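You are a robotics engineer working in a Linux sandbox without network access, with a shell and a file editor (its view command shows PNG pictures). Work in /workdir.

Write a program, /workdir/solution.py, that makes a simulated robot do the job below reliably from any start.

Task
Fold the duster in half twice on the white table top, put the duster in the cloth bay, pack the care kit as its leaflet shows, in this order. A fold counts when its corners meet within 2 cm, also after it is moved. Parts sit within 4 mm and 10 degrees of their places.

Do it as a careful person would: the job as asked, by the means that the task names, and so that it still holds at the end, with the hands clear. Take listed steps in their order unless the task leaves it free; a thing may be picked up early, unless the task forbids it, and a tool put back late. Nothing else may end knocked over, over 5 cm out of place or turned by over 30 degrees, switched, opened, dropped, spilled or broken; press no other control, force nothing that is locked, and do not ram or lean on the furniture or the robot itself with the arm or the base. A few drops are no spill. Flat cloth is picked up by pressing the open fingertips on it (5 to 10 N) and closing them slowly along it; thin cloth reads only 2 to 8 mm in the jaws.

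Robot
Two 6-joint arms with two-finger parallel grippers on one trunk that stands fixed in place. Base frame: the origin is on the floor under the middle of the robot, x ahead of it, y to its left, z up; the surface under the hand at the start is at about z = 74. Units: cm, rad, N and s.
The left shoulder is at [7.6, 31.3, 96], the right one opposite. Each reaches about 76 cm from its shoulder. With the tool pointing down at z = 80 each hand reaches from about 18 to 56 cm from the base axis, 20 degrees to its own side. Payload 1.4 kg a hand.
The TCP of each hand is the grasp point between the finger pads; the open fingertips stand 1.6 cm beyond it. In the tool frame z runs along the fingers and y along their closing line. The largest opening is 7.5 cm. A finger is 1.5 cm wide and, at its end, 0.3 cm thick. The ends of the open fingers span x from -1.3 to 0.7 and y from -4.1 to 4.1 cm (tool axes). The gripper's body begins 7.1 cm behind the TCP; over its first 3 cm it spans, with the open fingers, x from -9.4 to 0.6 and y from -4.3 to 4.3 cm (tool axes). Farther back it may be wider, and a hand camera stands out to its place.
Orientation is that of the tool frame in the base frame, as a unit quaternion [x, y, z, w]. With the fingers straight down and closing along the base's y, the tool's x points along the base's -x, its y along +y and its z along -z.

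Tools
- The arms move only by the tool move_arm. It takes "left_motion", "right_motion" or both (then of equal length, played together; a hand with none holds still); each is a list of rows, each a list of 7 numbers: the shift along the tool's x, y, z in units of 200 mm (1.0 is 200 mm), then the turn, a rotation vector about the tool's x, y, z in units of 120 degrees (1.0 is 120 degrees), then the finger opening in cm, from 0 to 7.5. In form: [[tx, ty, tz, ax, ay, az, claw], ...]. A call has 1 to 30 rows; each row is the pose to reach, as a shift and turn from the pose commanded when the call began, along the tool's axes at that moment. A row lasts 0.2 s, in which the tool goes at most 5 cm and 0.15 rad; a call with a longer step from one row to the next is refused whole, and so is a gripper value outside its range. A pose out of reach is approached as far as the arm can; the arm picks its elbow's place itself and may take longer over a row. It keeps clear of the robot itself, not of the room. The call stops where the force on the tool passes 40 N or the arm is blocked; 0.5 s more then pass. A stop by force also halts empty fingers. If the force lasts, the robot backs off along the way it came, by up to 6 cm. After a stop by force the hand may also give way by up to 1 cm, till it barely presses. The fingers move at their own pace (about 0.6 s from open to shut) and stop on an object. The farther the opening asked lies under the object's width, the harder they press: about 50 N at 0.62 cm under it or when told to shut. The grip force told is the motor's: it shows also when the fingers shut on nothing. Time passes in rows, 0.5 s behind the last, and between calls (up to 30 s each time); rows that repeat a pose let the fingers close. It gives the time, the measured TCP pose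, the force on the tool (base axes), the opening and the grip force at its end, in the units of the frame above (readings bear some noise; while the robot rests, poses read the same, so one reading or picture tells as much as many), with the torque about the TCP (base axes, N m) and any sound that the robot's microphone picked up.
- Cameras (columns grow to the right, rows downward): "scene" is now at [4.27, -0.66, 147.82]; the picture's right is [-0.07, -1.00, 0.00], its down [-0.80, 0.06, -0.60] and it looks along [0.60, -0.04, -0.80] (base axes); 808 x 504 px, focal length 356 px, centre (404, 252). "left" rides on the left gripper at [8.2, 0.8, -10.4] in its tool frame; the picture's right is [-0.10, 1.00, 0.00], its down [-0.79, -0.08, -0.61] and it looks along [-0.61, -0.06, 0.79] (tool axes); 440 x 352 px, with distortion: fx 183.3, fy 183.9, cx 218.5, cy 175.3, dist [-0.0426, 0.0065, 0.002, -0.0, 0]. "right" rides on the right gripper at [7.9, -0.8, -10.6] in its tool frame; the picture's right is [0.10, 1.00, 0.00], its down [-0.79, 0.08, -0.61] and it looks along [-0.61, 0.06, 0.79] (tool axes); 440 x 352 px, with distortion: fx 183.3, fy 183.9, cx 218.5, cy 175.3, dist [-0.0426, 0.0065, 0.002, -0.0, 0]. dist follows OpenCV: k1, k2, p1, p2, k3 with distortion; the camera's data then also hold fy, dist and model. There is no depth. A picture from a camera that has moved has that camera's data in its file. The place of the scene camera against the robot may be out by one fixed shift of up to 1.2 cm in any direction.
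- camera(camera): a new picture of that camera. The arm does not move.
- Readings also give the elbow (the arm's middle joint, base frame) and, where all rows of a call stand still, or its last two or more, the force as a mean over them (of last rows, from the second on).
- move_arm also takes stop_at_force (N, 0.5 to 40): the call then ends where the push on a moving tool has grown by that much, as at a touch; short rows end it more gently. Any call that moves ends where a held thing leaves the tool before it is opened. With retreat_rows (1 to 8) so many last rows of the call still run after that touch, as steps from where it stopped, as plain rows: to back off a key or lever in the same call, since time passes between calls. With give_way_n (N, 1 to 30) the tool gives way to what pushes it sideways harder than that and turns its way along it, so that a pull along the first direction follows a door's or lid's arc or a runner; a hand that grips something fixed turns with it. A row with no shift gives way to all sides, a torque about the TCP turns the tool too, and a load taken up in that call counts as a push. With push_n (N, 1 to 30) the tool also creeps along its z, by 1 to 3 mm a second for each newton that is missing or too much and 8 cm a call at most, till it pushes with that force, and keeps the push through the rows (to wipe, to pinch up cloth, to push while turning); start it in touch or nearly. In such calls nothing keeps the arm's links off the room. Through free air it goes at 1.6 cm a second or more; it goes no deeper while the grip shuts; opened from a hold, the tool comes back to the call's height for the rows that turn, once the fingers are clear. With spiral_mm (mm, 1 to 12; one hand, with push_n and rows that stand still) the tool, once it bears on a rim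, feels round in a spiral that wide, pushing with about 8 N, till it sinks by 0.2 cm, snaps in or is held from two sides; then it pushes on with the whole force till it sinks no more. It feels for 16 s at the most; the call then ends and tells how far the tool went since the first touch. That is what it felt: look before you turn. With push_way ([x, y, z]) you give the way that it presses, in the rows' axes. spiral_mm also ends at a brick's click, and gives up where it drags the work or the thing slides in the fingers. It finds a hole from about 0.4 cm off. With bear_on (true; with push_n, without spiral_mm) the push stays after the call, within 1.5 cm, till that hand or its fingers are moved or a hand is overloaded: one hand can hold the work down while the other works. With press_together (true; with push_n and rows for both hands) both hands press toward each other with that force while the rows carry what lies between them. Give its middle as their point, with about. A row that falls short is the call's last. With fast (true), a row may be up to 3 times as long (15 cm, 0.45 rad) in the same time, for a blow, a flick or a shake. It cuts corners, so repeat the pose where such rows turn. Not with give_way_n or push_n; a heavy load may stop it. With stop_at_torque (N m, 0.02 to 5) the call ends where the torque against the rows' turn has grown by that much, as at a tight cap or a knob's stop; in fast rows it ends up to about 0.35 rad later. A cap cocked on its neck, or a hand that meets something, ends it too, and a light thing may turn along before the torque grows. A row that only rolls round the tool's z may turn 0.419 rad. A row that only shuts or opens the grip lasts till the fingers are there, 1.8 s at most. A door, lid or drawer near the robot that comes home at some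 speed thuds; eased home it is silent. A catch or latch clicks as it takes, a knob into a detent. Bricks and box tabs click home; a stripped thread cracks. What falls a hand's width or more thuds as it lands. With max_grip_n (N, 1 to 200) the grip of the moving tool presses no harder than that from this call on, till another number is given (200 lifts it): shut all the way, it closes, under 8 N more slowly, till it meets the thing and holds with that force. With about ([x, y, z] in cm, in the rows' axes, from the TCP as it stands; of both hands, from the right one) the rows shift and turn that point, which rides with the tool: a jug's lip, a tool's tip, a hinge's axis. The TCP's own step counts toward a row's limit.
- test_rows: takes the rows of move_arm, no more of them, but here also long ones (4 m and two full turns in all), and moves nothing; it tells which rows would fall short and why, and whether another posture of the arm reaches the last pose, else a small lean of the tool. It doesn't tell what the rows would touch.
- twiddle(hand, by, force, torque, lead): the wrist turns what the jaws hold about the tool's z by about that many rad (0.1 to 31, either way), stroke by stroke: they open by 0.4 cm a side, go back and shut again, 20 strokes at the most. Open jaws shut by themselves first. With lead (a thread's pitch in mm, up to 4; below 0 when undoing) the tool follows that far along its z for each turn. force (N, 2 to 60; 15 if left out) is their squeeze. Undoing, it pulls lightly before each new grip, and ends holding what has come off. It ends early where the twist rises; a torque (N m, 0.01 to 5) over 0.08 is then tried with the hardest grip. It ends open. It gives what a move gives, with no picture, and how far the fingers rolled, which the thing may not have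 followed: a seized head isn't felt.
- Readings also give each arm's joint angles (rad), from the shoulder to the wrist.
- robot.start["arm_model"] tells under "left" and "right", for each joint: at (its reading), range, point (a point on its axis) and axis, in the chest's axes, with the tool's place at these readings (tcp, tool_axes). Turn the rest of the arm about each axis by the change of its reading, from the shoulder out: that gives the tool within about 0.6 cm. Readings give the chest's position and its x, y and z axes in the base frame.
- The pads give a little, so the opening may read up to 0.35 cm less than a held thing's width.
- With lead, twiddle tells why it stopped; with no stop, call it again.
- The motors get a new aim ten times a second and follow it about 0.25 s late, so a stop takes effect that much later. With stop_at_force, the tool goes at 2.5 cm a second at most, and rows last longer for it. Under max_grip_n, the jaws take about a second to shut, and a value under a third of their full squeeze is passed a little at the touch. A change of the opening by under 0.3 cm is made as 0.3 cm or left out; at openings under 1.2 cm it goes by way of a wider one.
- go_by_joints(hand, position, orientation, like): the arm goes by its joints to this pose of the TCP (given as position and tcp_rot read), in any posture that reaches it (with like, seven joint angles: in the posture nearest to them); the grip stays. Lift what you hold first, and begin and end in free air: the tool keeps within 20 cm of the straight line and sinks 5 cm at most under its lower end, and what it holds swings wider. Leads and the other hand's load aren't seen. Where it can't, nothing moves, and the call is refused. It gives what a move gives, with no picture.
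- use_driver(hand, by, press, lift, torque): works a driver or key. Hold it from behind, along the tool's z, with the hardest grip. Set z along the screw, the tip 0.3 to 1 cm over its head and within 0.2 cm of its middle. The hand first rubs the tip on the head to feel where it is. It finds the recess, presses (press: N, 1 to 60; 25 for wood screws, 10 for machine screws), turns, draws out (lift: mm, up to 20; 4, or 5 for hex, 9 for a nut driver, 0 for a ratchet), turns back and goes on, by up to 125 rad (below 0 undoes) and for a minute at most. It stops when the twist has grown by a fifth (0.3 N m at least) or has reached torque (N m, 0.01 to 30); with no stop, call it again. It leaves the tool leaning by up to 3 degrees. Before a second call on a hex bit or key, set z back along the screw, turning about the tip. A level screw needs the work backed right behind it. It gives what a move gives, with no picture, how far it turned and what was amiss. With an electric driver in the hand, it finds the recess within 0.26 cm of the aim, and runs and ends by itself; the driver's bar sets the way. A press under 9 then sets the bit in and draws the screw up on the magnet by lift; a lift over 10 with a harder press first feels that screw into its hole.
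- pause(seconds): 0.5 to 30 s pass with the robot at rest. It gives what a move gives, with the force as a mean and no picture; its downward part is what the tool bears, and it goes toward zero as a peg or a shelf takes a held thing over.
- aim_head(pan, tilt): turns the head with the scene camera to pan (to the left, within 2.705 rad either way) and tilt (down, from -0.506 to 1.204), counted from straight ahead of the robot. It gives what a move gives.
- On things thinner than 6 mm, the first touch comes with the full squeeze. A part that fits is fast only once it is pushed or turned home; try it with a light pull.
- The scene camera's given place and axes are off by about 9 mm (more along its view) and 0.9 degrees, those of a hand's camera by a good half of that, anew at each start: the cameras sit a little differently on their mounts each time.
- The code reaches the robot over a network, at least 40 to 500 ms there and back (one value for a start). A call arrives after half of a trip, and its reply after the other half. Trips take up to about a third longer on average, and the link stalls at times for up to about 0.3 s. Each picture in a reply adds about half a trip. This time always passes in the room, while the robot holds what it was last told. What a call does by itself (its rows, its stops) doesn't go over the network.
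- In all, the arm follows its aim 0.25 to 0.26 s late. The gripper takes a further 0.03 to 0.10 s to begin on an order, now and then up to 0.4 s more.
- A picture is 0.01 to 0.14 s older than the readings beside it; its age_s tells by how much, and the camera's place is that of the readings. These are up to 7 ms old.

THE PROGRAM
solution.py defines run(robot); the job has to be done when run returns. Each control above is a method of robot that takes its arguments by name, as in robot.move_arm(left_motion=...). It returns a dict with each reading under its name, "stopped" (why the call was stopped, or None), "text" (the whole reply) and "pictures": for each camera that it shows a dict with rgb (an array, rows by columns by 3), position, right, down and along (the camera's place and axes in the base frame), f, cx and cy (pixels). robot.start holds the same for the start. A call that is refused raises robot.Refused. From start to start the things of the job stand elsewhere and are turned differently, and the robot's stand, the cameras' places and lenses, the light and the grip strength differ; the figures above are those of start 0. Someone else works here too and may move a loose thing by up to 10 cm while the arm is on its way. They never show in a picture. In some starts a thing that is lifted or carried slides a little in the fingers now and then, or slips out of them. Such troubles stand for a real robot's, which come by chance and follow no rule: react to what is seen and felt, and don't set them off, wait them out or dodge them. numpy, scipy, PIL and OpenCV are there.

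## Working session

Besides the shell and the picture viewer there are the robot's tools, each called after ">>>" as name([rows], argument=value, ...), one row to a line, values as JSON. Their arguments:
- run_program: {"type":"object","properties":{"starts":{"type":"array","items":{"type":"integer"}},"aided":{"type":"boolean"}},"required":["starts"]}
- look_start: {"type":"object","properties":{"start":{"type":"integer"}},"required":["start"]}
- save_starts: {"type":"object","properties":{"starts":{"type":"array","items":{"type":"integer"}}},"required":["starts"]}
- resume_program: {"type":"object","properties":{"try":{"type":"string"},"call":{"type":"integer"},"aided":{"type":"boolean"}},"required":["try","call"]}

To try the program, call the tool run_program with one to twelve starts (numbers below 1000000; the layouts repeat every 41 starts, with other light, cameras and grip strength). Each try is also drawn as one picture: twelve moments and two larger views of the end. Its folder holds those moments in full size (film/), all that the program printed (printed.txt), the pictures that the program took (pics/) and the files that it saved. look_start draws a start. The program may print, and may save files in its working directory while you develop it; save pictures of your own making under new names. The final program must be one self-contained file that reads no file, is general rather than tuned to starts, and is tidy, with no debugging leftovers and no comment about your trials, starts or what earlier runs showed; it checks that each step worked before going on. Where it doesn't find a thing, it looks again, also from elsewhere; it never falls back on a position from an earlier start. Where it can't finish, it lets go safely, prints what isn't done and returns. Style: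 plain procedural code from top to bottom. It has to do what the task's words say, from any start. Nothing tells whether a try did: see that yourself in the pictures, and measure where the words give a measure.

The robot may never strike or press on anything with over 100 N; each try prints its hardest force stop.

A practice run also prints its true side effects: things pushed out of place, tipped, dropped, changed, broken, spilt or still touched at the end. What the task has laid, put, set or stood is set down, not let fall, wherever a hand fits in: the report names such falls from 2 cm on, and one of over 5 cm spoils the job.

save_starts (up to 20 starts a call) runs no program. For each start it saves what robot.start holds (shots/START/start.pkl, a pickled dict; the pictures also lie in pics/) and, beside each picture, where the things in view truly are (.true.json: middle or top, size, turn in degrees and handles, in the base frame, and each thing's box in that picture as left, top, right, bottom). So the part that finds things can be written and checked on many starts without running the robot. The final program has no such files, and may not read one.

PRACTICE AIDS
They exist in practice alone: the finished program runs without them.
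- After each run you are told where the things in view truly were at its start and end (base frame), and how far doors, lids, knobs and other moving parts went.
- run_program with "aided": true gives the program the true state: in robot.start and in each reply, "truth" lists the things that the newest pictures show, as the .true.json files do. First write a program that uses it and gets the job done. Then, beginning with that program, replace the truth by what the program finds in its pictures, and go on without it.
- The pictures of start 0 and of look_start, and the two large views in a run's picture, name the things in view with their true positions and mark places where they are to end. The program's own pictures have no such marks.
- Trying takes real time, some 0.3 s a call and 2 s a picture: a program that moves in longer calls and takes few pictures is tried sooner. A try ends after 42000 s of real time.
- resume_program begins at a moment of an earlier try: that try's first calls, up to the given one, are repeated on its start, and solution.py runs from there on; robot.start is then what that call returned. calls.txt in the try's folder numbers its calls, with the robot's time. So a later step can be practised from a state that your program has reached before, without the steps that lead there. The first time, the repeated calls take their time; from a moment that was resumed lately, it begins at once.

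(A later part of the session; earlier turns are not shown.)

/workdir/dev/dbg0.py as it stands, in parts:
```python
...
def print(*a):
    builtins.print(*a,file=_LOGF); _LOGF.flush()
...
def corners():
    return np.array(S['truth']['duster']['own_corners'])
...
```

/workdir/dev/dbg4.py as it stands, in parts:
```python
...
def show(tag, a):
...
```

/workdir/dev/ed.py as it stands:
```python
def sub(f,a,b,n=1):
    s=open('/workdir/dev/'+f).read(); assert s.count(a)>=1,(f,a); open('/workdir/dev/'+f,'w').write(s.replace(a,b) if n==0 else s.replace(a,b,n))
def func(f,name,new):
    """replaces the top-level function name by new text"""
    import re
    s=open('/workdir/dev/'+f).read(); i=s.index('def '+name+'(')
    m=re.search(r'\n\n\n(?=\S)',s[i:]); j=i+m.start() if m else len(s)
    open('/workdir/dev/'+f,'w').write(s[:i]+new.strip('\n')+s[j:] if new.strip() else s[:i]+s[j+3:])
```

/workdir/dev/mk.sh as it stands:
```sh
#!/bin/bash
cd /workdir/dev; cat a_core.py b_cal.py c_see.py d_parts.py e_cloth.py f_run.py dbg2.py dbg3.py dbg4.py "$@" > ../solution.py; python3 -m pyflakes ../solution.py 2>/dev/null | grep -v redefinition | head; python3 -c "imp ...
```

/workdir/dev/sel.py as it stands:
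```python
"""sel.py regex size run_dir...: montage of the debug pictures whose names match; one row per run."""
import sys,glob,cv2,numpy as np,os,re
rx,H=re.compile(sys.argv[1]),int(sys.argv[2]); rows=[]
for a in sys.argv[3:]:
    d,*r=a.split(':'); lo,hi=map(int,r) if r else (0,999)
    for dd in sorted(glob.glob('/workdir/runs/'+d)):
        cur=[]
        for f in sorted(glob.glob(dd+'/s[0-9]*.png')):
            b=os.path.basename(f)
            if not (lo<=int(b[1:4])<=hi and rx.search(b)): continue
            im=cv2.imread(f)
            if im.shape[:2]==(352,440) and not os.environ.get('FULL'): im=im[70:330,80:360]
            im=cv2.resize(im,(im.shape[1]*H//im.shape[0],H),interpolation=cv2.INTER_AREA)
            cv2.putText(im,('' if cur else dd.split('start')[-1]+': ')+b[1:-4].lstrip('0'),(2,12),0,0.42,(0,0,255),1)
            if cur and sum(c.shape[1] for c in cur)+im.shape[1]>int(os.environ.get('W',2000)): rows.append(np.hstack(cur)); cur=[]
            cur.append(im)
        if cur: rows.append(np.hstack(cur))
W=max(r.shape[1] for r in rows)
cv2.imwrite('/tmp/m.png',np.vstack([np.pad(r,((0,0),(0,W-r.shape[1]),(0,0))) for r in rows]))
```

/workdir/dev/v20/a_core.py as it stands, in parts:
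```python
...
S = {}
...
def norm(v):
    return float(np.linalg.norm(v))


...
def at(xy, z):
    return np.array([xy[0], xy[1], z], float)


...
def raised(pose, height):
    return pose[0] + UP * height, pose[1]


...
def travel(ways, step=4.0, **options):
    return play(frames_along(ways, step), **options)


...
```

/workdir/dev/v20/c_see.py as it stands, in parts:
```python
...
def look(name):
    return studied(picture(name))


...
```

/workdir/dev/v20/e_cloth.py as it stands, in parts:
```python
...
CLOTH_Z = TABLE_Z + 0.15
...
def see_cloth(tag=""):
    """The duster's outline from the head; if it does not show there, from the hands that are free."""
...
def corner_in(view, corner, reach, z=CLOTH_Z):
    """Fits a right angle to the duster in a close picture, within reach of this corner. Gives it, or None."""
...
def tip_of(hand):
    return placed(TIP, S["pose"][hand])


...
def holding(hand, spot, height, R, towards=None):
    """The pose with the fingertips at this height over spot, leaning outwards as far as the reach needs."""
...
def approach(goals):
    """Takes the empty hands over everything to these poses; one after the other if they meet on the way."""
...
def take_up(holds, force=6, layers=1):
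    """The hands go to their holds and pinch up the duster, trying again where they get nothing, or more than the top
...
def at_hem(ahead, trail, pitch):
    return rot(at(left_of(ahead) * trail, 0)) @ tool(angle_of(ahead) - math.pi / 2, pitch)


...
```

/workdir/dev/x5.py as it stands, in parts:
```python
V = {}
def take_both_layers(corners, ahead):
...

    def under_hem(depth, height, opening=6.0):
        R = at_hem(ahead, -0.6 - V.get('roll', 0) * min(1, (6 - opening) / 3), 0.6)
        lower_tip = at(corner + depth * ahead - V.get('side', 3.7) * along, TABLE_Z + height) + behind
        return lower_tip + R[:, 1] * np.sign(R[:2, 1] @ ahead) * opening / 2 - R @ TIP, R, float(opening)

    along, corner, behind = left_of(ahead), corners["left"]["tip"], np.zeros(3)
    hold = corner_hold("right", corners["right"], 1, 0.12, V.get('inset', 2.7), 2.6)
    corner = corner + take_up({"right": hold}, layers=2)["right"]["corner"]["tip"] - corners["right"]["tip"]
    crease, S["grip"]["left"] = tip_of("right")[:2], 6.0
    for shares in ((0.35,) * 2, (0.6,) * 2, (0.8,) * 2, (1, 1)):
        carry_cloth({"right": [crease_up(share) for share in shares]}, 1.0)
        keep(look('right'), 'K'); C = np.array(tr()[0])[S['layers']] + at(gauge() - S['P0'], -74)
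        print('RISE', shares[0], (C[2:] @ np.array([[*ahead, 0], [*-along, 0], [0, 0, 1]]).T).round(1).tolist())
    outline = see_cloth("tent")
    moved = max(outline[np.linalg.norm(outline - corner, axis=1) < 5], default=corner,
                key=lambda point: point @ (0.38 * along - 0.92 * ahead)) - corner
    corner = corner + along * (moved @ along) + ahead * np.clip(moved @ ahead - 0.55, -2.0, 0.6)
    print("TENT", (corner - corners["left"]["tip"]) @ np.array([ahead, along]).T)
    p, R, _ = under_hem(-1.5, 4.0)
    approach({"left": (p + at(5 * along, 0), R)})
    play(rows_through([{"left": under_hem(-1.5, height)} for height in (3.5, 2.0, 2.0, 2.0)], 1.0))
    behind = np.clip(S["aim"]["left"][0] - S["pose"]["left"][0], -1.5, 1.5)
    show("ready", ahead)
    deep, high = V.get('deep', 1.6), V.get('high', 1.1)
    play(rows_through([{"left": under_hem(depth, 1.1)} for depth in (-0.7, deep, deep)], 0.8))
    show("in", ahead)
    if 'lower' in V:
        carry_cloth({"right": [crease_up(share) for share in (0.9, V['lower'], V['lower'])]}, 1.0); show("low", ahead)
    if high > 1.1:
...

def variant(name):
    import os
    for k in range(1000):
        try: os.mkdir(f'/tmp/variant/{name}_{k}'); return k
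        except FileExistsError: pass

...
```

```bash
cd /workdir/dev; diff v20/e_cloth.py e_cloth.py; diff v20/a_core.py a_core.py; cd ../runs; sed -n 110,118p 199_start47/log.txt | cut -c1-200;  for d in 20[01]_start47; do grep "bear\|corner \|pinch" $d/log.txt | cut -c1-210; done; for d in 18[6-9]_start* 19[0-8]_start*; do echo $d; grep "VARIANT\|got\|HEMS up" $d/log.txt | cut -c1-170; done
```

```text
 415.8 START (-0.3 1.1 0.9) (-29.8 1.3 0.5) (-29.0 1.2 0.0) max 29.8
 419.7 corner right 0.82 [32.89 -7.92] [-0.1  0.2] 0.00 (2, array([ 1.5, 14.4])) 
 424.6    bear right 1.00 7.1 [-0.72  0.22]
 425.9    bear right 1.00 6.5 [-0.69  0.19]
 427.2    bear right 0.89 9.1 [-0.67  0.16]
 428.6    bear right -0.54 7.7 [-0.59  0.18]
 430.0    bear right -0.31 7.8 [-0.57  0.18]
 434.6    pinch right [35.55 -7.31] open 3.8 down [-0.57  0.18  0.14] got [0.43 2.04 0.26] gap 0.24 (2, [-2.8, 10.4, -2.2])
 438.4 top 36 tent ([[63.3, 1.7, 74.1], [62.6, 3.1, 75.0], [33.7, 5.6, 76.9], [35.0, 6.4, 74.5]], 0.44, 83.9) area 200 [1.8, 29.1, 2.8, 28.7, 30.0, 27.8]
 420.3 corner right 0.82 [32.88 -7.96] [-0.1  0.2] 0.00 (2, array([ 1.5, 14.5])) 
 425.4    bear right 1.00 5.5 [-0.23 -0.08]
 426.7    bear right 0.98 8.1 [-0.21 -0.05]
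 428.0    bear right 0.99 9.5 [-0.21 -0.03]
 429.3    bear right -0.82 8.8 [-0.19 -0.05]
 430.6    bear right -0.57 7.6 [-0.19 -0.04]
 431.9    bear right -0.61 8.4 [-0.21 -0.02]
 436.6    pinch right [34.84 -7.27] open 3.8 down [-0.21 -0.02  0.2 ] got [0.18 2.84 0.29] gap 0.2 (2, [-2.1, 10.0, -2.1])
 467.9 corner left 0.55 [41.96  6.07] [0. 0.] 0.00 (0, array([-0.8, -0.8])) 
 472.4 corner left 0.56 [41.96  6.07] [-0.8 -0.6] -0.06 (0, array([ 0.1, -0.2])) 
 475.0 corner left 0.57 [41.16  5.47] [0.2 1.3] 0.00 (0, array([-0.2, -1.4])) BLUNT
 488.3 corner left 0.55 [41.36  6.77] [0. 0.] 0.00 (0, array([ 0.5, -1. ])) BLUNT
 420.1 corner right 0.82 [32.89 -7.92] [-0.1  0.2] 0.00 (2, array([ 1.5, 14.4])) 
 425.1    bear right 1.00 5.9 [-0.23 -0.06]
 426.5    bear right 0.85 8.1 [-0.14 -0.13]
 427.8    bear right 0.77 8.7 [-0.22 -0.04]
 429.1    bear right -0.57 8.6 [-0.21 -0.03]
 430.4    bear right -0.35 7.9 [-0.2  -0.05]
 435.0    pinch right [35.55 -7.31] open 3.8 down [-0.2  -0.05  0.2 ] got [0.19 2.77 0.27] gap 0.0 (3, [0.8, 12.4, -2.2])
 436.6 corner right 0.77 [32.79 -7.72] [0.1 1.6] -0.08 (3, array([ 3.2, 13.9])) 
 441.5    bear right 1.00 6.0 [-0.16  0.13]
 442.8    bear right 1.00 7.6 [-0.12  0.14]
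 444.1    bear right -0.92 8.1 [-0.09  0.11]
 445.4    bear right -0.83 7.7 [-0.05  0.07]
 446.7    bear right -0.39 8.1 [-0.07  0.1 ]
 451.6    pinch right [35.69 -5.84] open 4.0 down [-0.07  0.1   0.2 ] got [0.46 2.81 0.3 ] gap 0.2 (3, [-0.1, 12.4, -2.1])
 485.0 corner left 0.73 [41.96  6.09] [-1.5 -4.1] -0.12 (1, array([0., 0.])) 
 489.7 corner left 0.81 [40.46  1.99] [-0.4  0.3] 0.06 (1, array([-0.3, -0.3])) 
 492.3 corner left 0.82 [40.06  2.29] [0.3 0.1] 0.00 (1, array([-0.5, -0.2])) 
 505.6 corner left 0.82 [40.36  2.39] [ 0.  -0.2] 0.11 (1, array([-0.6, -0.1])) 
186_start3
 460.4 VARIANT 0
187_start9
 519.9 VARIANT 0
188_start3
 460.4 VARIANT {'lead': 1.6}
 478.2 got [ 0.28  2.99 -0.1 ]
 479.7 HEMS up top [-1.9  0.1 -0.6] bottom [-0.8  1.2  0. ] tip [34.47 -3.34 75.88] [0.0, -0.4, -1.2] [0.0, 0.02, -0.01] 0.22
189_start3
 460.4 VARIANT {'lead': 0.8, 'roll': 0.04}
 479.4 got [ 0.1   2.06 -0.08]
 480.9 HEMS up top [0.3 0.6 0. ] bottom [0.3 0.5 0. ] tip [34.24 -4.11 75.84] [0.1, 0.3, -0.1] [0.02, -0.01, 0.01] 0.0
190_start3
 460.4 VARIANT {'lead': 0.5}
 477.4 got [-0.24  2.11 -0.08]
 478.9 HEMS up top [-2.8 -3.5 -0.5] bottom [-0.8  0.   0. ] tip [34.29 -4.22 76.43] [0.1, -0.3, -1.6] [0.01, 0.01, -0.03] 0.18
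191_start9
 519.9 VARIANT {'lead': 1.6}
 538.6 got [0.2  2.61 0.31]
 540.7 HEMS up top [0.4 1.3 0. ] bottom [0.5 1.4 0. ] tip [34.89 -3.1  76.16] [1.7, -0.9, 0.3] [-0.04, -0.01, 0.01] 0.0
192_start9
 519.9 VARIANT {'lead': 0.8, 'roll': 0.04}
 535.9 got [-0.5   2.3   0.31]
 537.6 HEMS up top [-0.5  0.5 -0.3] bottom [-0.4  0.7  0. ] tip [34.51 -3.56 76.78] [-0.4, -0.4, 0.4] [0.02, 0.02, 0.02] 0.18
193_start3
 460.4 VARIANT {'lead': 1.0, 'force': 3}
 479.4 got [ 0.04  2.75 -0.03]
 480.9 HEMS up top [-2.4 -2.  -0.5] bottom [-0.1  0.8  0. ] tip [34.51 -3.44 76.63] [0.4, -0.2, -0.3] [0.05, 0.02, -0.01] 0.0
 494.7 got [-0.17  2.65 -0.06]
 496.2 HEMS up top [-2.5 -0.6 -0.5] bottom [-0.6  1.8  0. ] tip [33.84 -2.56 76.47] [0.1, -0.4, -0.9] [0.0, -0.03, -0.02] 0.22
194_start3
 460.4 VARIANT {'lead': 1.3, 'roll': 0.02}
 478.1 got [ 0.26  2.57 -0.08]
 479.6 HEMS up top [ 0.2  0.9 -0.1] bottom [0.4 0.9 0. ] tip [34.64 -3.6  75.99] [0.5, -0.5, 0.2] [-0.01, -0.01, 0.03] 0.0
 495.9 got [ 0.69  2.83 -0.11]
 497.5 HEMS up top [-1.1  1.3 -0.5] bottom [0.1 1.9 0. ] tip [34.83 -2.46 75.76] [-0.4, -0.9, -1.4] [0.01, 0.01, 0.05] 0.18
195_start3
 460.4 VARIANT {'lead': 2.2}
 479.4 got [ 0.44  3.76 -0.13]
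 480.9 HEMS up top [-1.1  0.6 -0.5] bottom [-0.3  1.9  0. ] tip [34.52 -2.49 75.86] [-0.2, -0.2, -0.4] [0.04, 0.02, 0.02] 0.18
196_start9
 519.9 VARIANT {'lead': 1.0, 'force': 3}
 535.9 got [-0.57  2.42  0.47]
 537.6 HEMS up top [-0.4  1.2 -0.2] bottom [-0.3  1.2  0. ] tip [34.54 -3.3  77.37] [1.0, 0.8, 0.2] [0.04, -0.02, 0.02] 0.2
197_start9
 519.9 VARIANT {'lead': 1.3, 'roll': 0.02}
 535.9 got [-0.06  2.75  0.29]
 537.5 HEMS up top [0.4 1.4 0. ] bottom [0.4 1.4 0. ] tip [34.6  -3.28 76.41] [0.6, -1.2, -0.7] [0.01, -0.01, 0.05] 0.0
 552.1 got [0.35 2.58 0.33]
 553.8 HEMS up top [-1.7  1.  -0.1] bottom [-1.6  1.1  0. ] tip [34.74 -1.94 76.1 ] [-0.1, 0.3, 0.1] [0.0, -0.01, 0.04] 0.2
198_start9
 519.9 VARIANT {'lead': 2.2}
 535.9 got [0.29 3.51 0.3 ]
 537.6 HEMS up top [-0.1  2.1 -0.1] bottom [-0.1  2.2  0. ] tip [34.88 -2.38 76.39] [0.7, -1.0, -0.3] [0.01, 0.0, 0.04] 0.2
```

```bash
cd /workdir/dev; ls ../runs/200_start47/ ../runs/201_start47; W=1900 python3 sel.py '_K|Lready|Lin|Lshut' 250 200_start47 201_start47
```

```text
../runs/200_start47/:
calls.txt
film
film.png
log.txt
pics
printed.txt
s001_Tb.png
s002_right_corner.png
s003_K.png
s004_K.png
s005_K.png
s006_K.png
s007_Ttent.png
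s008_Lready.png
s009_Lin.png
s010_Lshut.png
s011_Llay.png
s012_left_corner.png
s013_Llay.png
s014_left_corner.png
s015_Llay.png
s016_left_corner.png
s017_Ldown.png
s018_Lreleased.png
s019_left_corner.png
s021_chk2left.png
s022_Tpacket.png
solution.py
v020_chk2left.pkl

../runs/201_start47:
calls.txt
film
film.png
log.txt
pics
printed.txt
s001_Tb.png
s002_right_corner.png
s003_right_corner.png
s004_K.png
s005_K.png
s006_K.png
s007_K.png
s008_Ttent.png
s009_Lready.png
s010_Lin.png
s011_Llow.png
s012_Lshut.png
s013_Llay.png
s014_left_corner.png
s015_Llay.png
s016_left_corner.png
s017_Llay.png
s018_left_corner.png
s019_Ldown.png
s020_Lreleased.png
s021_left_corner.png
s023_chk2left.png
s024_Tpacket.png
solution.py
v022_chk2left.pkl
```

View /tmp/m.png

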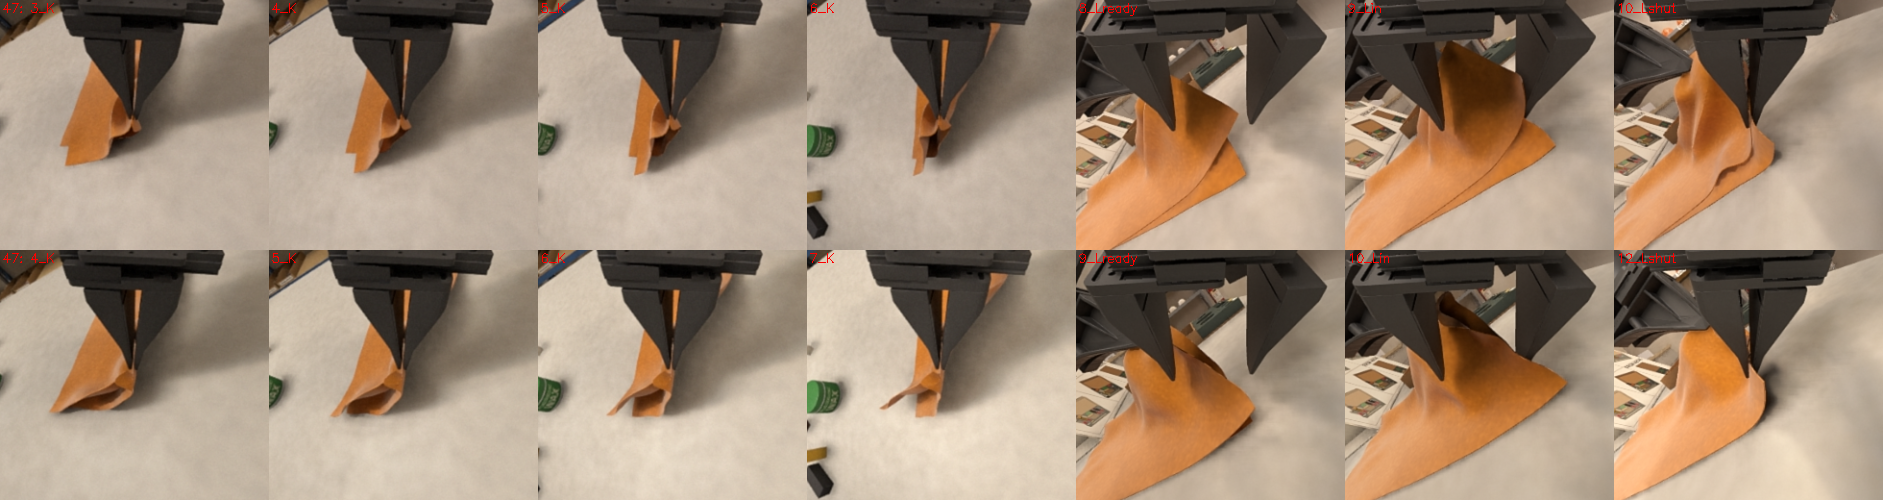

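```bash
cd /workdir/dev; cat > /tmp/e.py <<'EOF'
from ed import *
sub('x5.py','''    corner = corner + take_up({"right": hold}, layers=2)["right"]["corner"]["tip"] - corners["right"]["tip"]
    crease, S["grip"]["left"] = tip_of("right")[:2], 6.0
    for shares in ((0.35,) * 2, (0.6,) * 2, (0.8,) * 2, (1, 1)):
''','''    def pin(height):
        return holding("left", corner + 2.7 * ahead - V.get('pin', 4.5) * along, height, at_hem(ahead, 0.0, 0.6))
    S["grip"]["left"] = 0.0
    approach({"left": pin(5.0)})
    corner = (corner_in(look("left"), corners["left"], 2.0, CLOTH_Z + 0.2) or corners["left"])["tip"]
    travel({"left": [pin(1.5), pin(0.5), pin(-0.3), pin(-1.0)]}, 1.5)
    print('PIN', tip_of('left'), S['last']['left_ft_force'])
    try:
        take_up({"right": hold}, layers=2)
        show('pinned', ahead)
    finally:
        travel({"left": [pin(1.0), raised(pin(1.0), 2.5)]}, 1.0)
    crease, S["grip"]["left"] = tip_of("right")[:2], 6.0
    p, R, _ = under_hem(-1.5, 4.0)
    travel({"left": [(p + at(5 * along, 0), R)]})
    for shares in ((0.35,) * 2, (0.6, 0.8, 1, 1)):
''')
sub('x5.py','''    outline = see_cloth("tent")
    moved = max(outline[np.linalg.norm(outline - corner, axis=1) < 5], default=corner,
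                key=lambda point: point @ (0.38 * along - 0.92 * ahead)) - corner
    corner = corner + along * (moved @ along) + ahead * np.clip(moved @ ahead - 0.55, -2.0, 0.6)
    print("TENT", (corner - corners["left"]["tip"]) @ np.array([ahead, along]).T)
    p, R, _ = under_hem(-1.5, 4.0)
    approach({"left": (p + at(5 * along, 0), R)})
''','')
sub('x5.py','''def variant(name):''','''_pinch = pinch
def pinch(holds, force, lead):
    _pinch(holds, force, V.get('lead', lead))

def variant(name):''')
EOF
PYTHONPATH=. python3 /tmp/e.py; cat > variants.txt <<'EOF'
0
0
dict(inset=2.3)
dict(inset=2.3,lower=0.75,lead=2.2)
dict(inset=2.3,lower=0.75,lead=1.0)
EOF
./mk.sh l2.py x5.py; cat > r5.sh <<'EOF'
#!/bin/bash
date; cd /workdir/runs; for d in $(ls -d [0-9]*_start* | tail -$1); do echo $d; grep -v "bear\|corner \|SHOW lay\| top [0-9]\|START\|CHK\|SHOW in" $d/log.txt | cut -c1-200; grep -A8 Traceback $d/printed.txt; done
EOF
chmod +x r5.sh
```

```text
(no output)
```

>>> resume_program(try="199_start47", call=300, aided=true)

```text
start 47: the program ran to its end; ended at 471 s after 39 calls; force stops 0; side effects: ck cloth is still touched; picture: runs/202_start47/film.png
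truly, at the start (base frame, cm): duster middle [36.2, -2.5, 76.1], its own corners [[32.0, -5.7, 74.1], [41.3, -10.1, 74.1], [33.0, -6.4, 75.9], [27.2, 6.9, 74.1]], 21% lying open; white table top top [51.0, -2.0, 74.0], turned -90.0 degrees; cloth bay top [44.5, -34.5, 74.4], turned -90.0 degrees; worktop oil bottle middle [48.4, 45.8, 79.6], turned 71.0 degrees; green beeswax tin middle [41.7, 27.5, 76.3], turned -25.0 degrees; touch up pot middle [54.2, 21.0, 76.9], turned -137.0 degrees; cork block middle [34.0, 44.9, 77.7], turned 142.0 degrees; brown filler stick middle [37.4, 35.9, 77.0], turned 140.0 degrees; white filler stick middle [55.0, 37.2, 77.0], turned -129.0 degrees; black filler stick middle [25.4, 14.3, 77.0], turned 154.0 degrees; yellow filler stick middle [33.2, 14.3, 77.0], turned 72.0 degrees; care kit caddy middle [38.1, -34.5, 75.7], turned -90.0 degrees; folded shorts middle [36.0, 78.8, 76.4], turned -89.0 degrees; folded shorts middle [35.4, 78.0, 74.8], turned -91.0 degrees
truly, at the end (base frame, cm): duster middle [47.9, -2.2, 74.3], its own corners [[63.3, 1.8, 74.1], [63.0, 2.9, 75.0], [33.8, 6.0, 74.5], [34.9, 5.8, 74.1]], 49% lying open; white table top top [51.0, -2.0, 74.0], turned -90.0 degrees; cloth bay top [45.7, -34.4, 74.4], turned -90.0 degrees; green beeswax tin middle [41.7, 27.5, 76.3], turned -25.0 degrees; brown filler stick middle [37.4, 35.9, 77.0], turned 140.0 degrees; black filler stick middle [27.9, 29.6, 74.9], turned 144.0 degrees; yellow filler stick middle [32.0, 29.8, 77.0], turned 90.0 degrees; care kit caddy middle [39.3, -34.4, 75.7], turned -90.0 degrees; care kit leaflet middle [71.5, -31.3, 87.3], turned -85.0 degrees
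```

```bash
/workdir/dev/r5.sh 1
```

```text
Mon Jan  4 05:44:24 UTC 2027
202_start47
 415.8 VARIANT {'inset': 2.3}
 426.2 PIN [37.18  1.57 74.3 ] [-1.4, 1.4, 7.5]
 444.1    PLAY None ["right hand out of reach, approached as far as the arm can: row 8 (row 8: the arm would meet the robot's body; short by 0.1 cm and 0.0 rad)"]
 445.2    PLAY None ["right hand out of reach, approached as far as the arm can: row 2 (row 2: the arm would meet the robot's body; short by 0.2 cm and 0.0 rad)"]
 446.3    PLAY None ["right hand out of reach, approached as far as the arm can: row 2 (row 2: the arm would meet the robot's body; short by 0.1 cm and 0.0 rad)"]
 447.2    PLAY None ['right hand out of reach, approached as far as the arm can: row 1 (row 1: the arm would meet the other arm; short by 2.1 cm and 0.0 rad)']
 447.2    pinch right [35.56 -7.73] open 3.8 down [-0.08 -0.03  0.19] got [0.16 2.23 0.43] gap 0.0 (3, [-0.5, 10.9, -0.3])
 461.7    PLAY None ["right hand out of reach, approached as far as the arm can: row 1 (row 1: the arm would meet the robot's body; short by 0.3 cm and 0.0 rad)"]
 463.3    PLAY None ["right hand out of reach, approached as far as the arm can: row 2 (row 2: the arm would meet the robot's body; short by 0.1 cm and 0.0 rad)"]
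 464.4    PLAY None ["right hand out of reach, approached as far as the arm can: row 2 (row 2: the arm would meet the robot's body; short by 0.2 cm and 0.0 rad)"]
 465.9    PLAY None ['right hand out of reach, approached as far as the arm can: row 1 (row 1: the arm would meet the other arm; short by 1.9 cm and 0.0 rad)']
 465.9    pinch right [35.22 -6.16] open 4.0 down [-0.06  0.05  0.19] got [0.4  1.58 0.18] gap 0.0 (2, [-1.3, 9.8, 0.4])
 467.5    PLAY None ['right hand out of reach, approached as far as the arm can: row 1 (row 1: the arm would meet the other arm; short by 2.5 cm and 0.035 rad)']
 468.9    PLAY None ['right hand out of reach, approached as far as the arm can: row 1 (row 1: the arm would meet the other arm; short by 3.0 cm and 0.122 rad)']
 470.7 LOST 0.0 4.24 ['second_fold', 'take_both_layers', 'take_up', 'pinch', 'pinch']
```

```bash
cd /workdir/dev; sed -i "s/V.get('pin', 4.5) \* along, height, at_hem(ahead, 0.0, 0.6))/V.get('pin', 2.2) * along, height, at_hem(ahead, 0.0, 0.68))/" x5.py; cat > variants.txt <<'EOF'
0
0
0
dict(inset=2.3)
dict(inset=2.3,lower=0.75,lead=1.0)
EOF
./mk.sh l2.py x5.py
```

```text
(no output)
```

>>> resume_program(try="199_start47", call=300, aided=true)

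```text
start 47: the program ran to its end; ended at 504 s after 52 calls; force stops 0; side effects: none; picture: runs/203_start47/film.png
truly, at the start (base frame, cm): duster middle [36.2, -2.5, 76.1], its own corners [[32.0, -5.7, 74.1], [41.3, -10.1, 74.1], [33.0, -6.4, 75.9], [27.2, 6.9, 74.1]], 21% lying open; white table top top [51.0, -2.0, 74.0], turned -90.0 degrees; cloth bay top [44.5, -34.5, 74.4], turned -90.0 degrees; worktop oil bottle middle [48.4, 45.8, 79.6], turned 71.0 degrees; green beeswax tin middle [41.7, 27.5, 76.3], turned -25.0 degrees; touch up pot middle [54.2, 21.0, 76.9], turned -137.0 degrees; cork block middle [34.0, 44.9, 77.7], turned 142.0 degrees; brown filler stick middle [37.4, 35.9, 77.0], turned 140.0 degrees; white filler stick middle [55.0, 37.2, 77.0], turned -129.0 degrees; black filler stick middle [25.4, 14.3, 77.0], turned 154.0 degrees; yellow filler stick middle [33.2, 14.3, 77.0], turned 72.0 degrees; care kit caddy middle [38.1, -34.5, 75.7], turned -90.0 degrees; folded shorts middle [36.0, 78.8, 76.4], turned -89.0 degrees; folded shorts middle [35.4, 78.0, 74.8], turned -91.0 degrees
truly, at the end (base frame, cm): duster middle [33.6, 1.4, 74.7], its own corners [[41.7, 7.6, 74.1], [39.4, 9.7, 75.1], [42.9, 4.5, 74.1], [39.8, 6.2, 74.4]], 28% lying open; white table top top [51.0, -2.0, 74.0], turned -90.0 degrees; cloth bay top [45.7, -34.4, 74.4], turned -90.0 degrees; worktop oil bottle middle [48.4, 45.8, 79.6], turned 71.0 degrees; green beeswax tin middle [41.7, 27.5, 76.3], turned -25.0 degrees; touch up pot middle [41.1, 50.8, 76.9], turned -96.0 degrees; cork block middle [34.0, 44.9, 77.7], turned 142.0 degrees; brown filler stick middle [37.4, 35.9, 77.0], turned 140.0 degrees; white filler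 stick middle [55.0, 37.2, 77.0], turned -129.0 degrees; black filler stick middle [27.9, 29.6, 74.9], turned 144.0 degrees; yellow filler stick middle [32.0, 29.8, 77.0], turned 90.0 degrees; care kit caddy middle [39.3, -34.4, 75.7], turned -90.0 degrees; folded shorts middle [36.0, 78.8, 76.4], turned -89.0 degrees; folded shorts middle [35.4, 78.0, 74.8], turned -91.0 degrees
```

>>> resume_program(try="199_start47", call=300, aided=true)

```text
start 47: the program ran to its end; ended at 506 s after 54 calls; force stops 0; side effects: none; picture: runs/204_start47/film.png
truly, at the start (base frame, cm): duster middle [36.2, -2.5, 76.1], its own corners [[32.0, -5.7, 74.1], [41.3, -10.1, 74.1], [33.0, -6.4, 75.9], [27.2, 6.9, 74.1]], 21% lying open; white table top top [51.0, -2.0, 74.0], turned -90.0 degrees; cloth bay top [44.5, -34.5, 74.4], turned -90.0 degrees; worktop oil bottle middle [48.4, 45.8, 79.6], turned 71.0 degrees; green beeswax tin middle [41.7, 27.5, 76.3], turned -25.0 degrees; touch up pot middle [54.2, 21.0, 76.9], turned -137.0 degrees; cork block middle [34.0, 44.9, 77.7], turned 142.0 degrees; brown filler stick middle [37.4, 35.9, 77.0], turned 140.0 degrees; white filler stick middle [55.0, 37.2, 77.0], turned -129.0 degrees; black filler stick middle [25.4, 14.3, 77.0], turned 154.0 degrees; yellow filler stick middle [33.2, 14.3, 77.0], turned 72.0 degrees; care kit caddy middle [38.1, -34.5, 75.7], turned -90.0 degrees; folded shorts middle [36.0, 78.8, 76.4], turned -89.0 degrees; folded shorts middle [35.4, 78.0, 74.8], turned -91.0 degrees
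truly, at the end (base frame, cm): duster middle [35.0, -3.2, 74.5], its own corners [[41.1, 3.6, 74.1], [40.1, 4.8, 74.9], [44.6, 1.5, 74.1], [36.0, 3.9, 74.5]], 26% lying open; white table top top [51.0, -2.0, 74.0], turned -90.0 degrees; cloth bay top [45.7, -34.4, 74.4], turned -90.0 degrees; worktop oil bottle middle [48.4, 45.8, 79.6], turned 71.0 degrees; green beeswax tin middle [41.7, 27.5, 76.3], turned -25.0 degrees; touch up pot middle [41.1, 50.8, 76.9], turned -96.0 degrees; cork block middle [34.0, 44.9, 77.7], turned 142.0 degrees; brown filler stick middle [37.4, 35.9, 77.0], turned 140.0 degrees; white filler stick middle [55.0, 37.2, 77.0], turned -129.0 degrees; black filler stick middle [27.9, 29.6, 74.9], turned 144.0 degrees; yellow filler stick middle [32.0, 29.8, 77.0], turned 90.0 degrees; care kit caddy middle [39.3, -34.4, 75.7], turned -90.0 degrees; folded shorts middle [36.0, 78.8, 76.4], turned -89.0 degrees; folded shorts middle [35.4, 78.0, 74.8], turned -91.0 degrees
```

```bash
/workdir/dev/r5.sh 2
```

```text
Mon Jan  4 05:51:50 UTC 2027
203_start47
 415.8 VARIANT {'inset': 2.3}
 426.2 PIN [37.55  3.93 74.36] [-1.6, 1.3, 7.8]
 446.5    pinch right [35.26 -7.33] open 3.8 down [-0.06 -0.03  0.19] got [0.34 2.82 0.27] gap 0.68 (2, [0.0, 10.3, -1.8])
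 446.5 SHOW pinned top/bot [[0.6, 1.0, 0.5], [1.4, 1.0, 0.0]] L [3.4 2.7 0.4] K [ 1.7 11.3  2.3] in tool [[1.1, -2.8, -1.2], [1.4, -2.0, -0.8]] F 7.6 0.0 0.68 far [[29.0, 2.0, 0.1], [28.6, 0.9, 0.9]]
 452.5 RISE 0.35 [[-0.9, 0.8, 0.2], [0.5, 0.2, 0.1]]
 455.5 RISE 0.6 [[-0.3, 0.2, 3.6], [0.4, 0.6, 0.3]]
 458.5 SHOW ready top/bot [[-0.3, 0.2, 3.6], [0.4, 0.6, 0.3]] L [1.1 3.5 3.8] K [4.8 8.1 9.2] in tool [[2.4, -1.2, -2.3], [3.8, -2.6, 0.4]] F -0.1 6.0 0.64 far [[29.0, 2.0, 0.1], [28.6, 0.9, 1.0]]
 465.2 SHOW shut top/bot [[0.8, 0.7, 4.9], [2.1, 0.7, 2.1]] L [2.7 3.9 1.9] K [4.8 8.1 9.2] in tool [[0.5, 0.2, -4.8], [2.3, -0.3, -2.3]] F 2.4 0.2 0.64 far [[28.5, 2.0, 0.1], [26.4, -0.0, 1.1]]
 481.8 SHOW down top/bot [[6.3, 1.5, 4.8], [4.8, 0.4, 2.7]] L [4.  3.2 1.4] K [ 4.3 12.2  2.1] in tool [[0.3, 0.1, -4.4], [2.2, -0.1, -2.2]] F 0.5 0.2 0.16 far [[7.1, -1.7, 0.1], [4.6, -3.6, 1.0]]
 484.4 RELEASED (-2.5 1.8 1.0) (1.5 -3.0 0.0) (-1.7 -1.6 0.3) max 6.3
 492.5 MEASURE 2 left None
 492.5 VERDICT 2 False [3.3, 6.3, 3.5, 2.4, 3.3, 3.6]
 503.3 is_square 16.06587791442871 16.301223754882812 0.8580689804311105
204_start47
 415.8 VARIANT {'inset': 2.3, 'lower': 0.75, 'lead': 1.0}
 426.3 PIN [37.5   3.81 74.34] [-1.4, 1.6, 8.0]
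 446.4    pinch right [35.26 -7.33] open 3.8 down [-0.1  -0.01  0.19] got [-0.09  2.32  0.28] gap 0.24 (2, [0.2, 10.3, -1.5])
 446.4 SHOW pinned top/bot [[0.7, 1.2, 0.9], [1.3, 1.2, 0.0]] L [3.3 2.8 0.4] K [ 1.6 11.5  2.4] in tool [[0.8, -2.6, -1.5], [1.4, -2.0, -0.8]] F 7.8 0.0 0.24 far [[28.8, 2.2, 0.1], [28.4, 1.1, 0.9]]
 452.5 RISE 0.35 [[-1.2, 1.6, 0.1], [0.3, 0.8, 0.1]]
 455.5 RISE 0.6 [[-0.9, 1.8, 3.1], [0.3, 1.1, 0.3]]
 458.5 SHOW ready top/bot [[-0.9, 1.8, 3.1], [0.3, 1.1, 0.3]] L [1.1 3.4 3.8] K [4.7 8.6 9.1] in tool [[1.0, -2.0, -1.4], [3.3, -2.6, 0.7]] F 0.5 5.96 0.24 far [[28.8, 2.2, 0.1], [28.4, 1.1, 0.9]]
 462.7 SHOW low top/bot [[0.1, 1.5, 3.5], [0.9, 1.3, 0.4]] L [4.  3.9 2.8] K [ 3.5 10.1  6.7] in tool [[0.4, -2.8, -3.7], [2.3, -3.8, -1.3]] F 0.2 5.96 0.24 far [[28.8, 2.2, 0.1], [28.4, 1.1, 1.0]]
 467.2 SHOW shut top/bot [[0.1, 1.3, 3.7], [1.4, 0.8, 1.7]] L [1.7 3.8 1.1] K [ 3.5 10.1  6.7] in tool [[0.3, 0.1, -3.9], [2.1, 0.1, -2.3]] F 1.3 0.2 0.24 far [[28.8, 2.2, 0.1], [28.0, 0.9, 0.9]]
 483.9 SHOW down top/bot [[6.1, 4.4, 4.4], [5.2, 3.3, 2.8]] L [4.6 5.6 1.5] K [ 4.  14.5  2.3] in tool [[0.3, -0.2, -3.5], [1.9, -0.3, -2.0]] F 0.7 0.2 0.24 far [[7.1, 2.5, 0.0], [6.1, 1.3, 0.8]]
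 486.6 RELEASED (-1.2 1.0 0.8) (3.8 -1.5 0.0) (-5.1 -0.5 0.4) max 8.9
 494.8 MEASURE 2 left None
 494.8 VERDICT 2 False [1.8, 5.6, 8.9, 5.1, 4.1, 4.2]
 505.8 is_square 15.665752410888672 16.00983238220215 0.8071748994905404
```

```bash
cd /workdir/dev; W=1900 python3 sel.py 'Lpinned|_K|Lready|Lshut|Ldown|Lreleased|Tpacket' 190 203_start47 204_start47 201_start47
```

```text
(no output)
```

View /tmp/m.png

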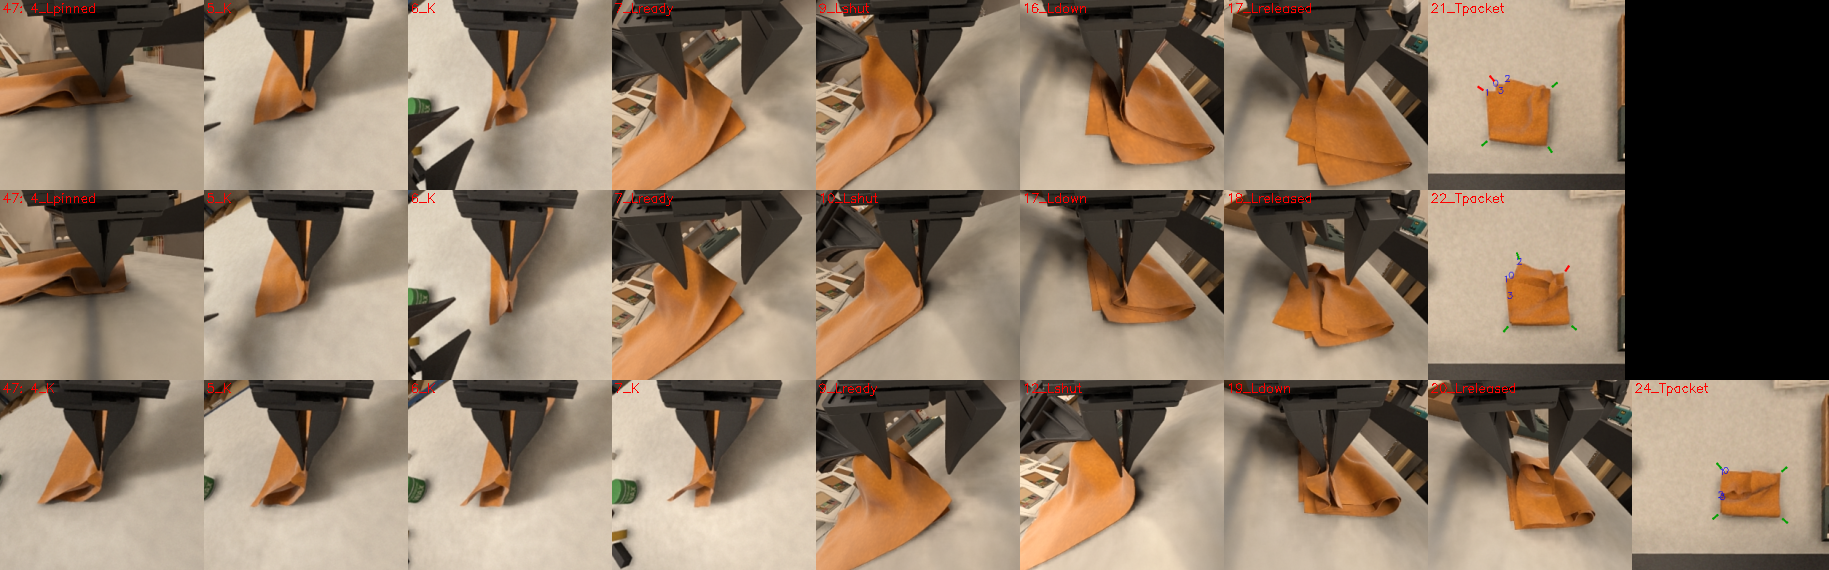

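```bash
cd /workdir/dev; W=1900 python3 sel.py 'Lpinned|005_K' 500 203_start47 204_start47
```

```text
(no output)
```

View /tmp/m.png

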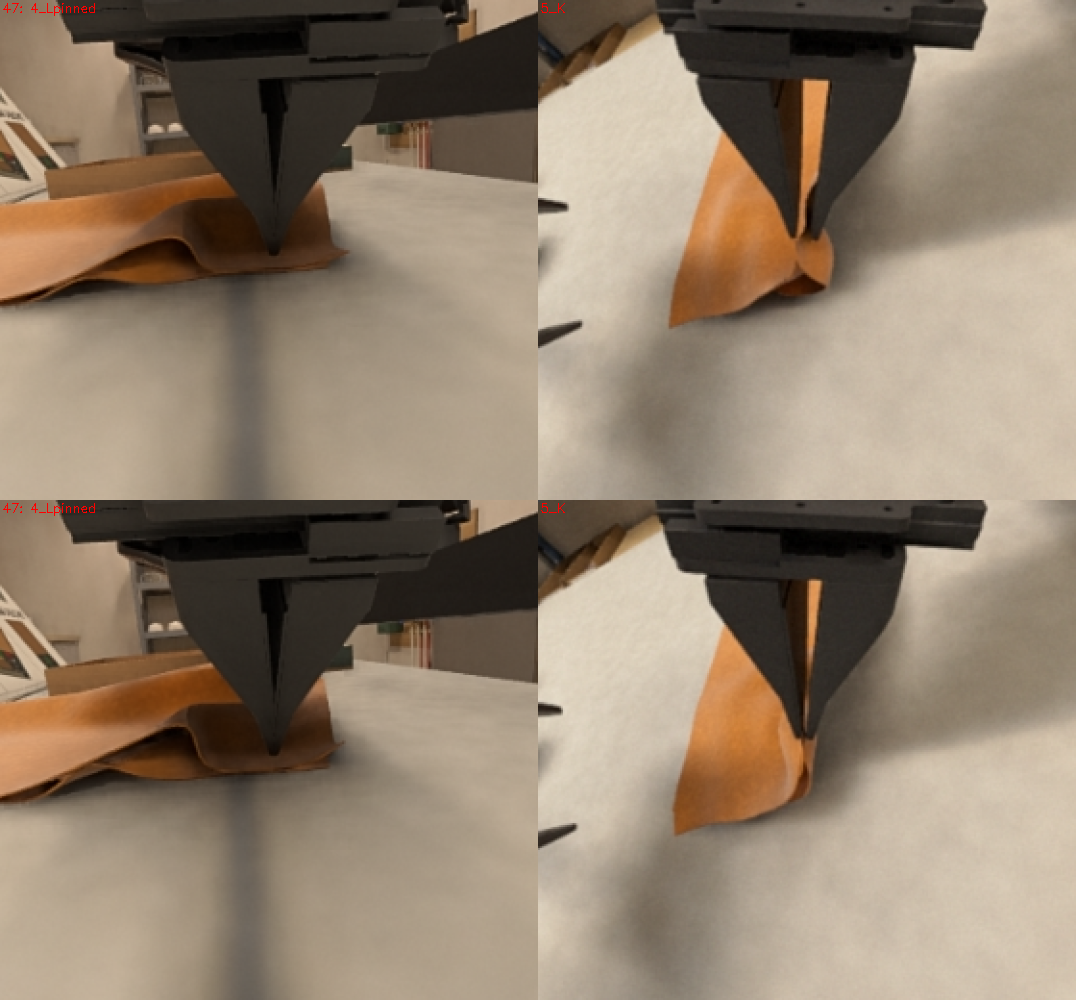

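```bash
cd /workdir/dev; cat p8.py t18.py | cut -c1-240; grep -n "^def look" -A14 b_cal.py c_see.py a_core.py; grep -n "^def picture" -A14 *.py | head -40; grep -n "^def keep" -A8 dbg2.py; ls ../runs/*/v*chk2*.pkl | wc -l;  ls ../runs/*/v*chk3*.pkl | wc -l; ls ../runs/203_start47/pics | head -40 | tr '\n' ' '
```

```text
import os; os.chdir('/workdir/dev')
for f in('a_core','b_cal','c_see','d_parts'): exec(open(f+'.py').read())
import pickle,glob,json,sys
np.set_printoptions(suppress=True,precision=2,linewidth=200)
TN={'pot':'touch up pot','tin':'green beeswax tin','bottle':'worktop oil bottle','cork':'cork block',**{c:c+' filler stick' for c in ("black", "brown", "yellow", "white")}}
accepted=lambda *a:True
def load(run,tag='survey'):
    S.update(pickle.load(open(f'/workdir/runs/{run}/state_{tag}.pkl','rb')))
def pic(run,n,g=7.5):
    f=glob.glob(f'/workdir/runs/{run}/pics/{n:03d}_*.png')[0]; name=f[:-4].split('_')[-1]
    j=json.load(open(f[:-3]+'json')); j['rgb']=cv2.imread(f)[:,:,::-1].copy()
    return studied(calibrated(dict(camera_of(j),name=name,gap=g)))
def pic_at(run,t,name=None):
    """Number of the last picture (of this camera) taken up to robot time t."""
    L=[l.split() for l in open(f'/workdir/runs/{run}/calls.txt')]
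    P=sorted((int(os.path.basename(f).split('_')[0]),f[:-4].split('_')[-1]) for f in glob.glob(f'/workdir/runs/{run}/pics/*.png'))
    C=[float(l[1]) for l in L if l[3]=='camera']; P=P[len(P)-len(C):]
    return [n for (n,c),tt in zip(P,C) if tt<=t+0.05 and name in(None,c)][-1]
import sys,glob,pickle,cv2,math,numpy as np,importlib.util,os
os.chdir('/tmp')
spec=importlib.util.spec_from_file_location('sol2','/workdir/solution.py'); M=importlib.util.module_from_spec(spec); spec.loader.exec_module(M); S=M.S; M.print=lambda *a:None; M.keep=lambda *a,**k:None
exec(open('/workdir/dev/chk.py').read(),M.__dict__)
ims=[]
for f in sorted(sum((glob.glob('/workdir/runs/'+g) for g in sys.argv[1:]),[])):
    d=pickle.load(open(f,'rb')); S.update(d['S']); view=M.studied(d['view']); corner=d['S']['far'][view['name']]
    z=M.CLOTH_Z+0.2+M.level_at(corner['tip']+5*corner['inward'])
    seen=M.corner_in(view,dict(corner,legs=6.0),3.0,z); c=seen or corner
    if not d['truth'] or not seen: continue
    C=np.array(d['truth'][0])+M.at(d['gauge'],0); C=C[np.argsort(np.linalg.norm(C[:,:2]-c['tip'],axis=1))][:2 if 'chk1' in f else 4]
    S['dbg']=[]; r=M.top_corner(view,c,z)-c['tip']
    k=1.6; im=cv2.resize(view['rgb'][:,:,::-1],None,fx=k,fy=k,interpolation=cv2.INTER_CUBIC)
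    for q in C: cv2.circle(im,tuple(int(v) for v in (M.project(view,q)+.5)*k),2,(255,0,0),-1)
    u=((M.project(view,M.at(c['tip']+2.5*c['inward'],z))+.5)*k).astype(int)
    im=cv2.getRectSubPix(im,(250,210),(float(u[0]),float(u[1])))[::-1,::-1].copy()
    true=np.linalg.norm(C[:,None]-C,axis=2).max(); t2=np.linalg.norm(C[:,None,:2]-C[:,:2],axis=2).max()
    cv2.putText(im,f.split('runs/')[1][:-4].replace('start','')+' %.1f %.1f'%(true,t2),(2,14),0,0.45,(255,0,0),1)
    cv2.putText(im,'%.1f %.1f = %.1f'%(*r,M.norm(r)),(2,200),0,0.6,(0,0,255) if (M.norm(r)<1.8)!=(true<2.05) else (0,120,0),2)
    e=np.vstack([cv2.resize(S['dbg'][0],(130,130),interpolation=cv2.INTER_AREA),np.zeros((80,130,3),np.uint8)]); cv2.putText(e,'%.4f'%S['med'],(2,160),0,0.5,(255,255,255),1)
    ims.append(np.hstack([im,e]))
n=5
while len(ims)%n: ims.append(ims[0]*0)
cv2.imwrite('/tmp/m.png',np.vstack([np.hstack(ims[i:i+n]) for i in range(0,len(ims),n)]))
c_see.py:144:def look(name):
c_see.py-145-    return studied(picture(name))
c_see.py-146-
c_see.py-147-
c_see.py-148-def likeness(view, colour):
c_see.py-149-    """For each pixel, from 0 to 1, how well it has this colour."""
c_see.py-150-    if colour not in view["likeness"]:
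c_see.py-151-        centre, tolerance = np.float32(COLOURS[colour]).reshape(2, 3)
c_see.py-152-        view["likeness"][colour] = np.exp(-0.5 * (((view["tones"] - centre) / tolerance) ** 2).sum(2))
c_see.py-153-    return view["likeness"][colour]
c_see.py-154-
c_see.py-155-
c_see.py-156-def edges_seen(shape, view, places, R):
c_see.py-157-    """For the shape at each of the places: its edge points, their pixels and normals, and which of them show."""
c_see.py-158-    points, directions, normals, others, crease = shape["edges"]
a_core.py:365:def picture(name):
a_core.py-366-    return calibrated(raw_picture(name))
a_core.py-367-
a_core.py-368-
a_core.py-369-def distort(xy, k):
a_core.py-370-    x, y = xy[..., 0], xy[..., 1]
a_core.py-371-    r2 = np.minimum(x * x + y * y, 3.5)
a_core.py-372-    radial = 1 + r2 * (k[0] + r2 * (k[1] + r2 * k[4]))
a_core.py-373-    return np.stack([x * radial + 2 * k[2] * x * y + k[3] * (r2 + 2 * x * x),
a_core.py-374-                     y * radial + k[2] * (r2 + 2 * y * y) + 2 * k[3] * x * y], -1)
a_core.py-375-
a_core.py-376-
a_core.py-377-def project(cam, points):
a_core.py-378-    q = (np.asarray(points, float) - cam["pose"][0]) @ cam["pose"][1]
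a_core.py-379-    return distort(q[..., :2] / np.maximum(q[..., 2:], 0.01), cam["dist"]) * cam["f"] + cam["c"]
--
a_core_v7.py:353:def picture(name):
a_core_v7.py-354-    return calibrated(raw_picture(name))
a_core_v7.py-355-
a_core_v7.py-356-
a_core_v7.py-357-def distort(xy, k):
a_core_v7.py-358-    x, y = xy[..., 0], xy[..., 1]
a_core_v7.py-359-    r2 = np.minimum(x * x + y * y, 3.5)
a_core_v7.py-360-    radial = 1 + r2 * (k[0] + r2 * (k[1] + r2 * k[4]))
a_core_v7.py-361-    return np.stack([x * radial + 2 * k[2] * x * y + k[3] * (r2 + 2 * x * x),
a_core_v7.py-362-                     y * radial + k[2] * (r2 + 2 * y * y) + 2 * k[3] * x * y], -1)
a_core_v7.py-363-
a_core_v7.py-364-
a_core_v7.py-365-def project(cam, points):
a_core_v7.py-366-    q = (np.asarray(points, float) - cam["pose"][0]) @ cam["pose"][1]
a_core_v7.py-367-    return distort(q[..., :2] / np.maximum(q[..., 2:], 0.01), cam["dist"]) * cam["f"] + cam["c"]
--
core1.py:219:def picture(name):
core1.py-220-    reply = S["robot"].camera(camera=name)
core1.py-221-    S["truth"] = {t["name"]: t for t in reply.get("truth", [])}  # DEV
core1.py-222-    return camera_of(reply["pictures"][name])
core1.py-223-
core1.py-224-
core1.py-225-def camera_of(shot):
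core1.py-226-    axes = np.array([shot["right"], shot["down"], shot["along"]], float).T
14:def keep(cam,tag,pts=(),shapes=(),k=1):
15-    _N[0]+=1
16-    im=cv2.resize(cam['rgb'][:,:,::-1],None,fx=k,fy=k,interpolation=cv2.INTER_CUBIC).copy()
17-    for p in pts:
18-        u=(project(cam,p)+.5)*k-.5; cv2.drawMarker(im,(int(round(u[0])),int(round(u[1]))),(255,0,0),cv2.MARKER_CROSS,9,1)
19-    for sh,pose in shapes:
20-        _,px,_,ok=edges_seen(sh,cam,pose[0][None],pose[1])
21-        for u in (px[ok]+.5)*k-.5: cv2.circle(im,(int(round(u[0])),int(round(u[1]))),0,(255,255,0),-1)
22-    cv2.imwrite(f's{_N[0]:03d}_{tag}.png',im if cam['name']=='scene' else im[::-1,::-1])
42
12
341_scene.json 341_scene.png 344_left.json 344_left.png 347_right.json 347_right.png 359_right.json 359_right.png 360_left.json 360_left.png 364_right.json 364_right.png 366_right.json 366_right.png 368_left.json 368_left.png 370_left.json 370_left.png 373_left.json 373_left.png 375_left.json 375_left.png 376_left.json 376_left.png 378_left.json 378_left.png 379_left.json 379_left.png 381_left.json 381_left.png 382_left.json 382_left.png 384_left.json 384_left.png 386_left.json 386_left.png 391_left.json 391_left.png 395_scene.json 395_scene.png 
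```

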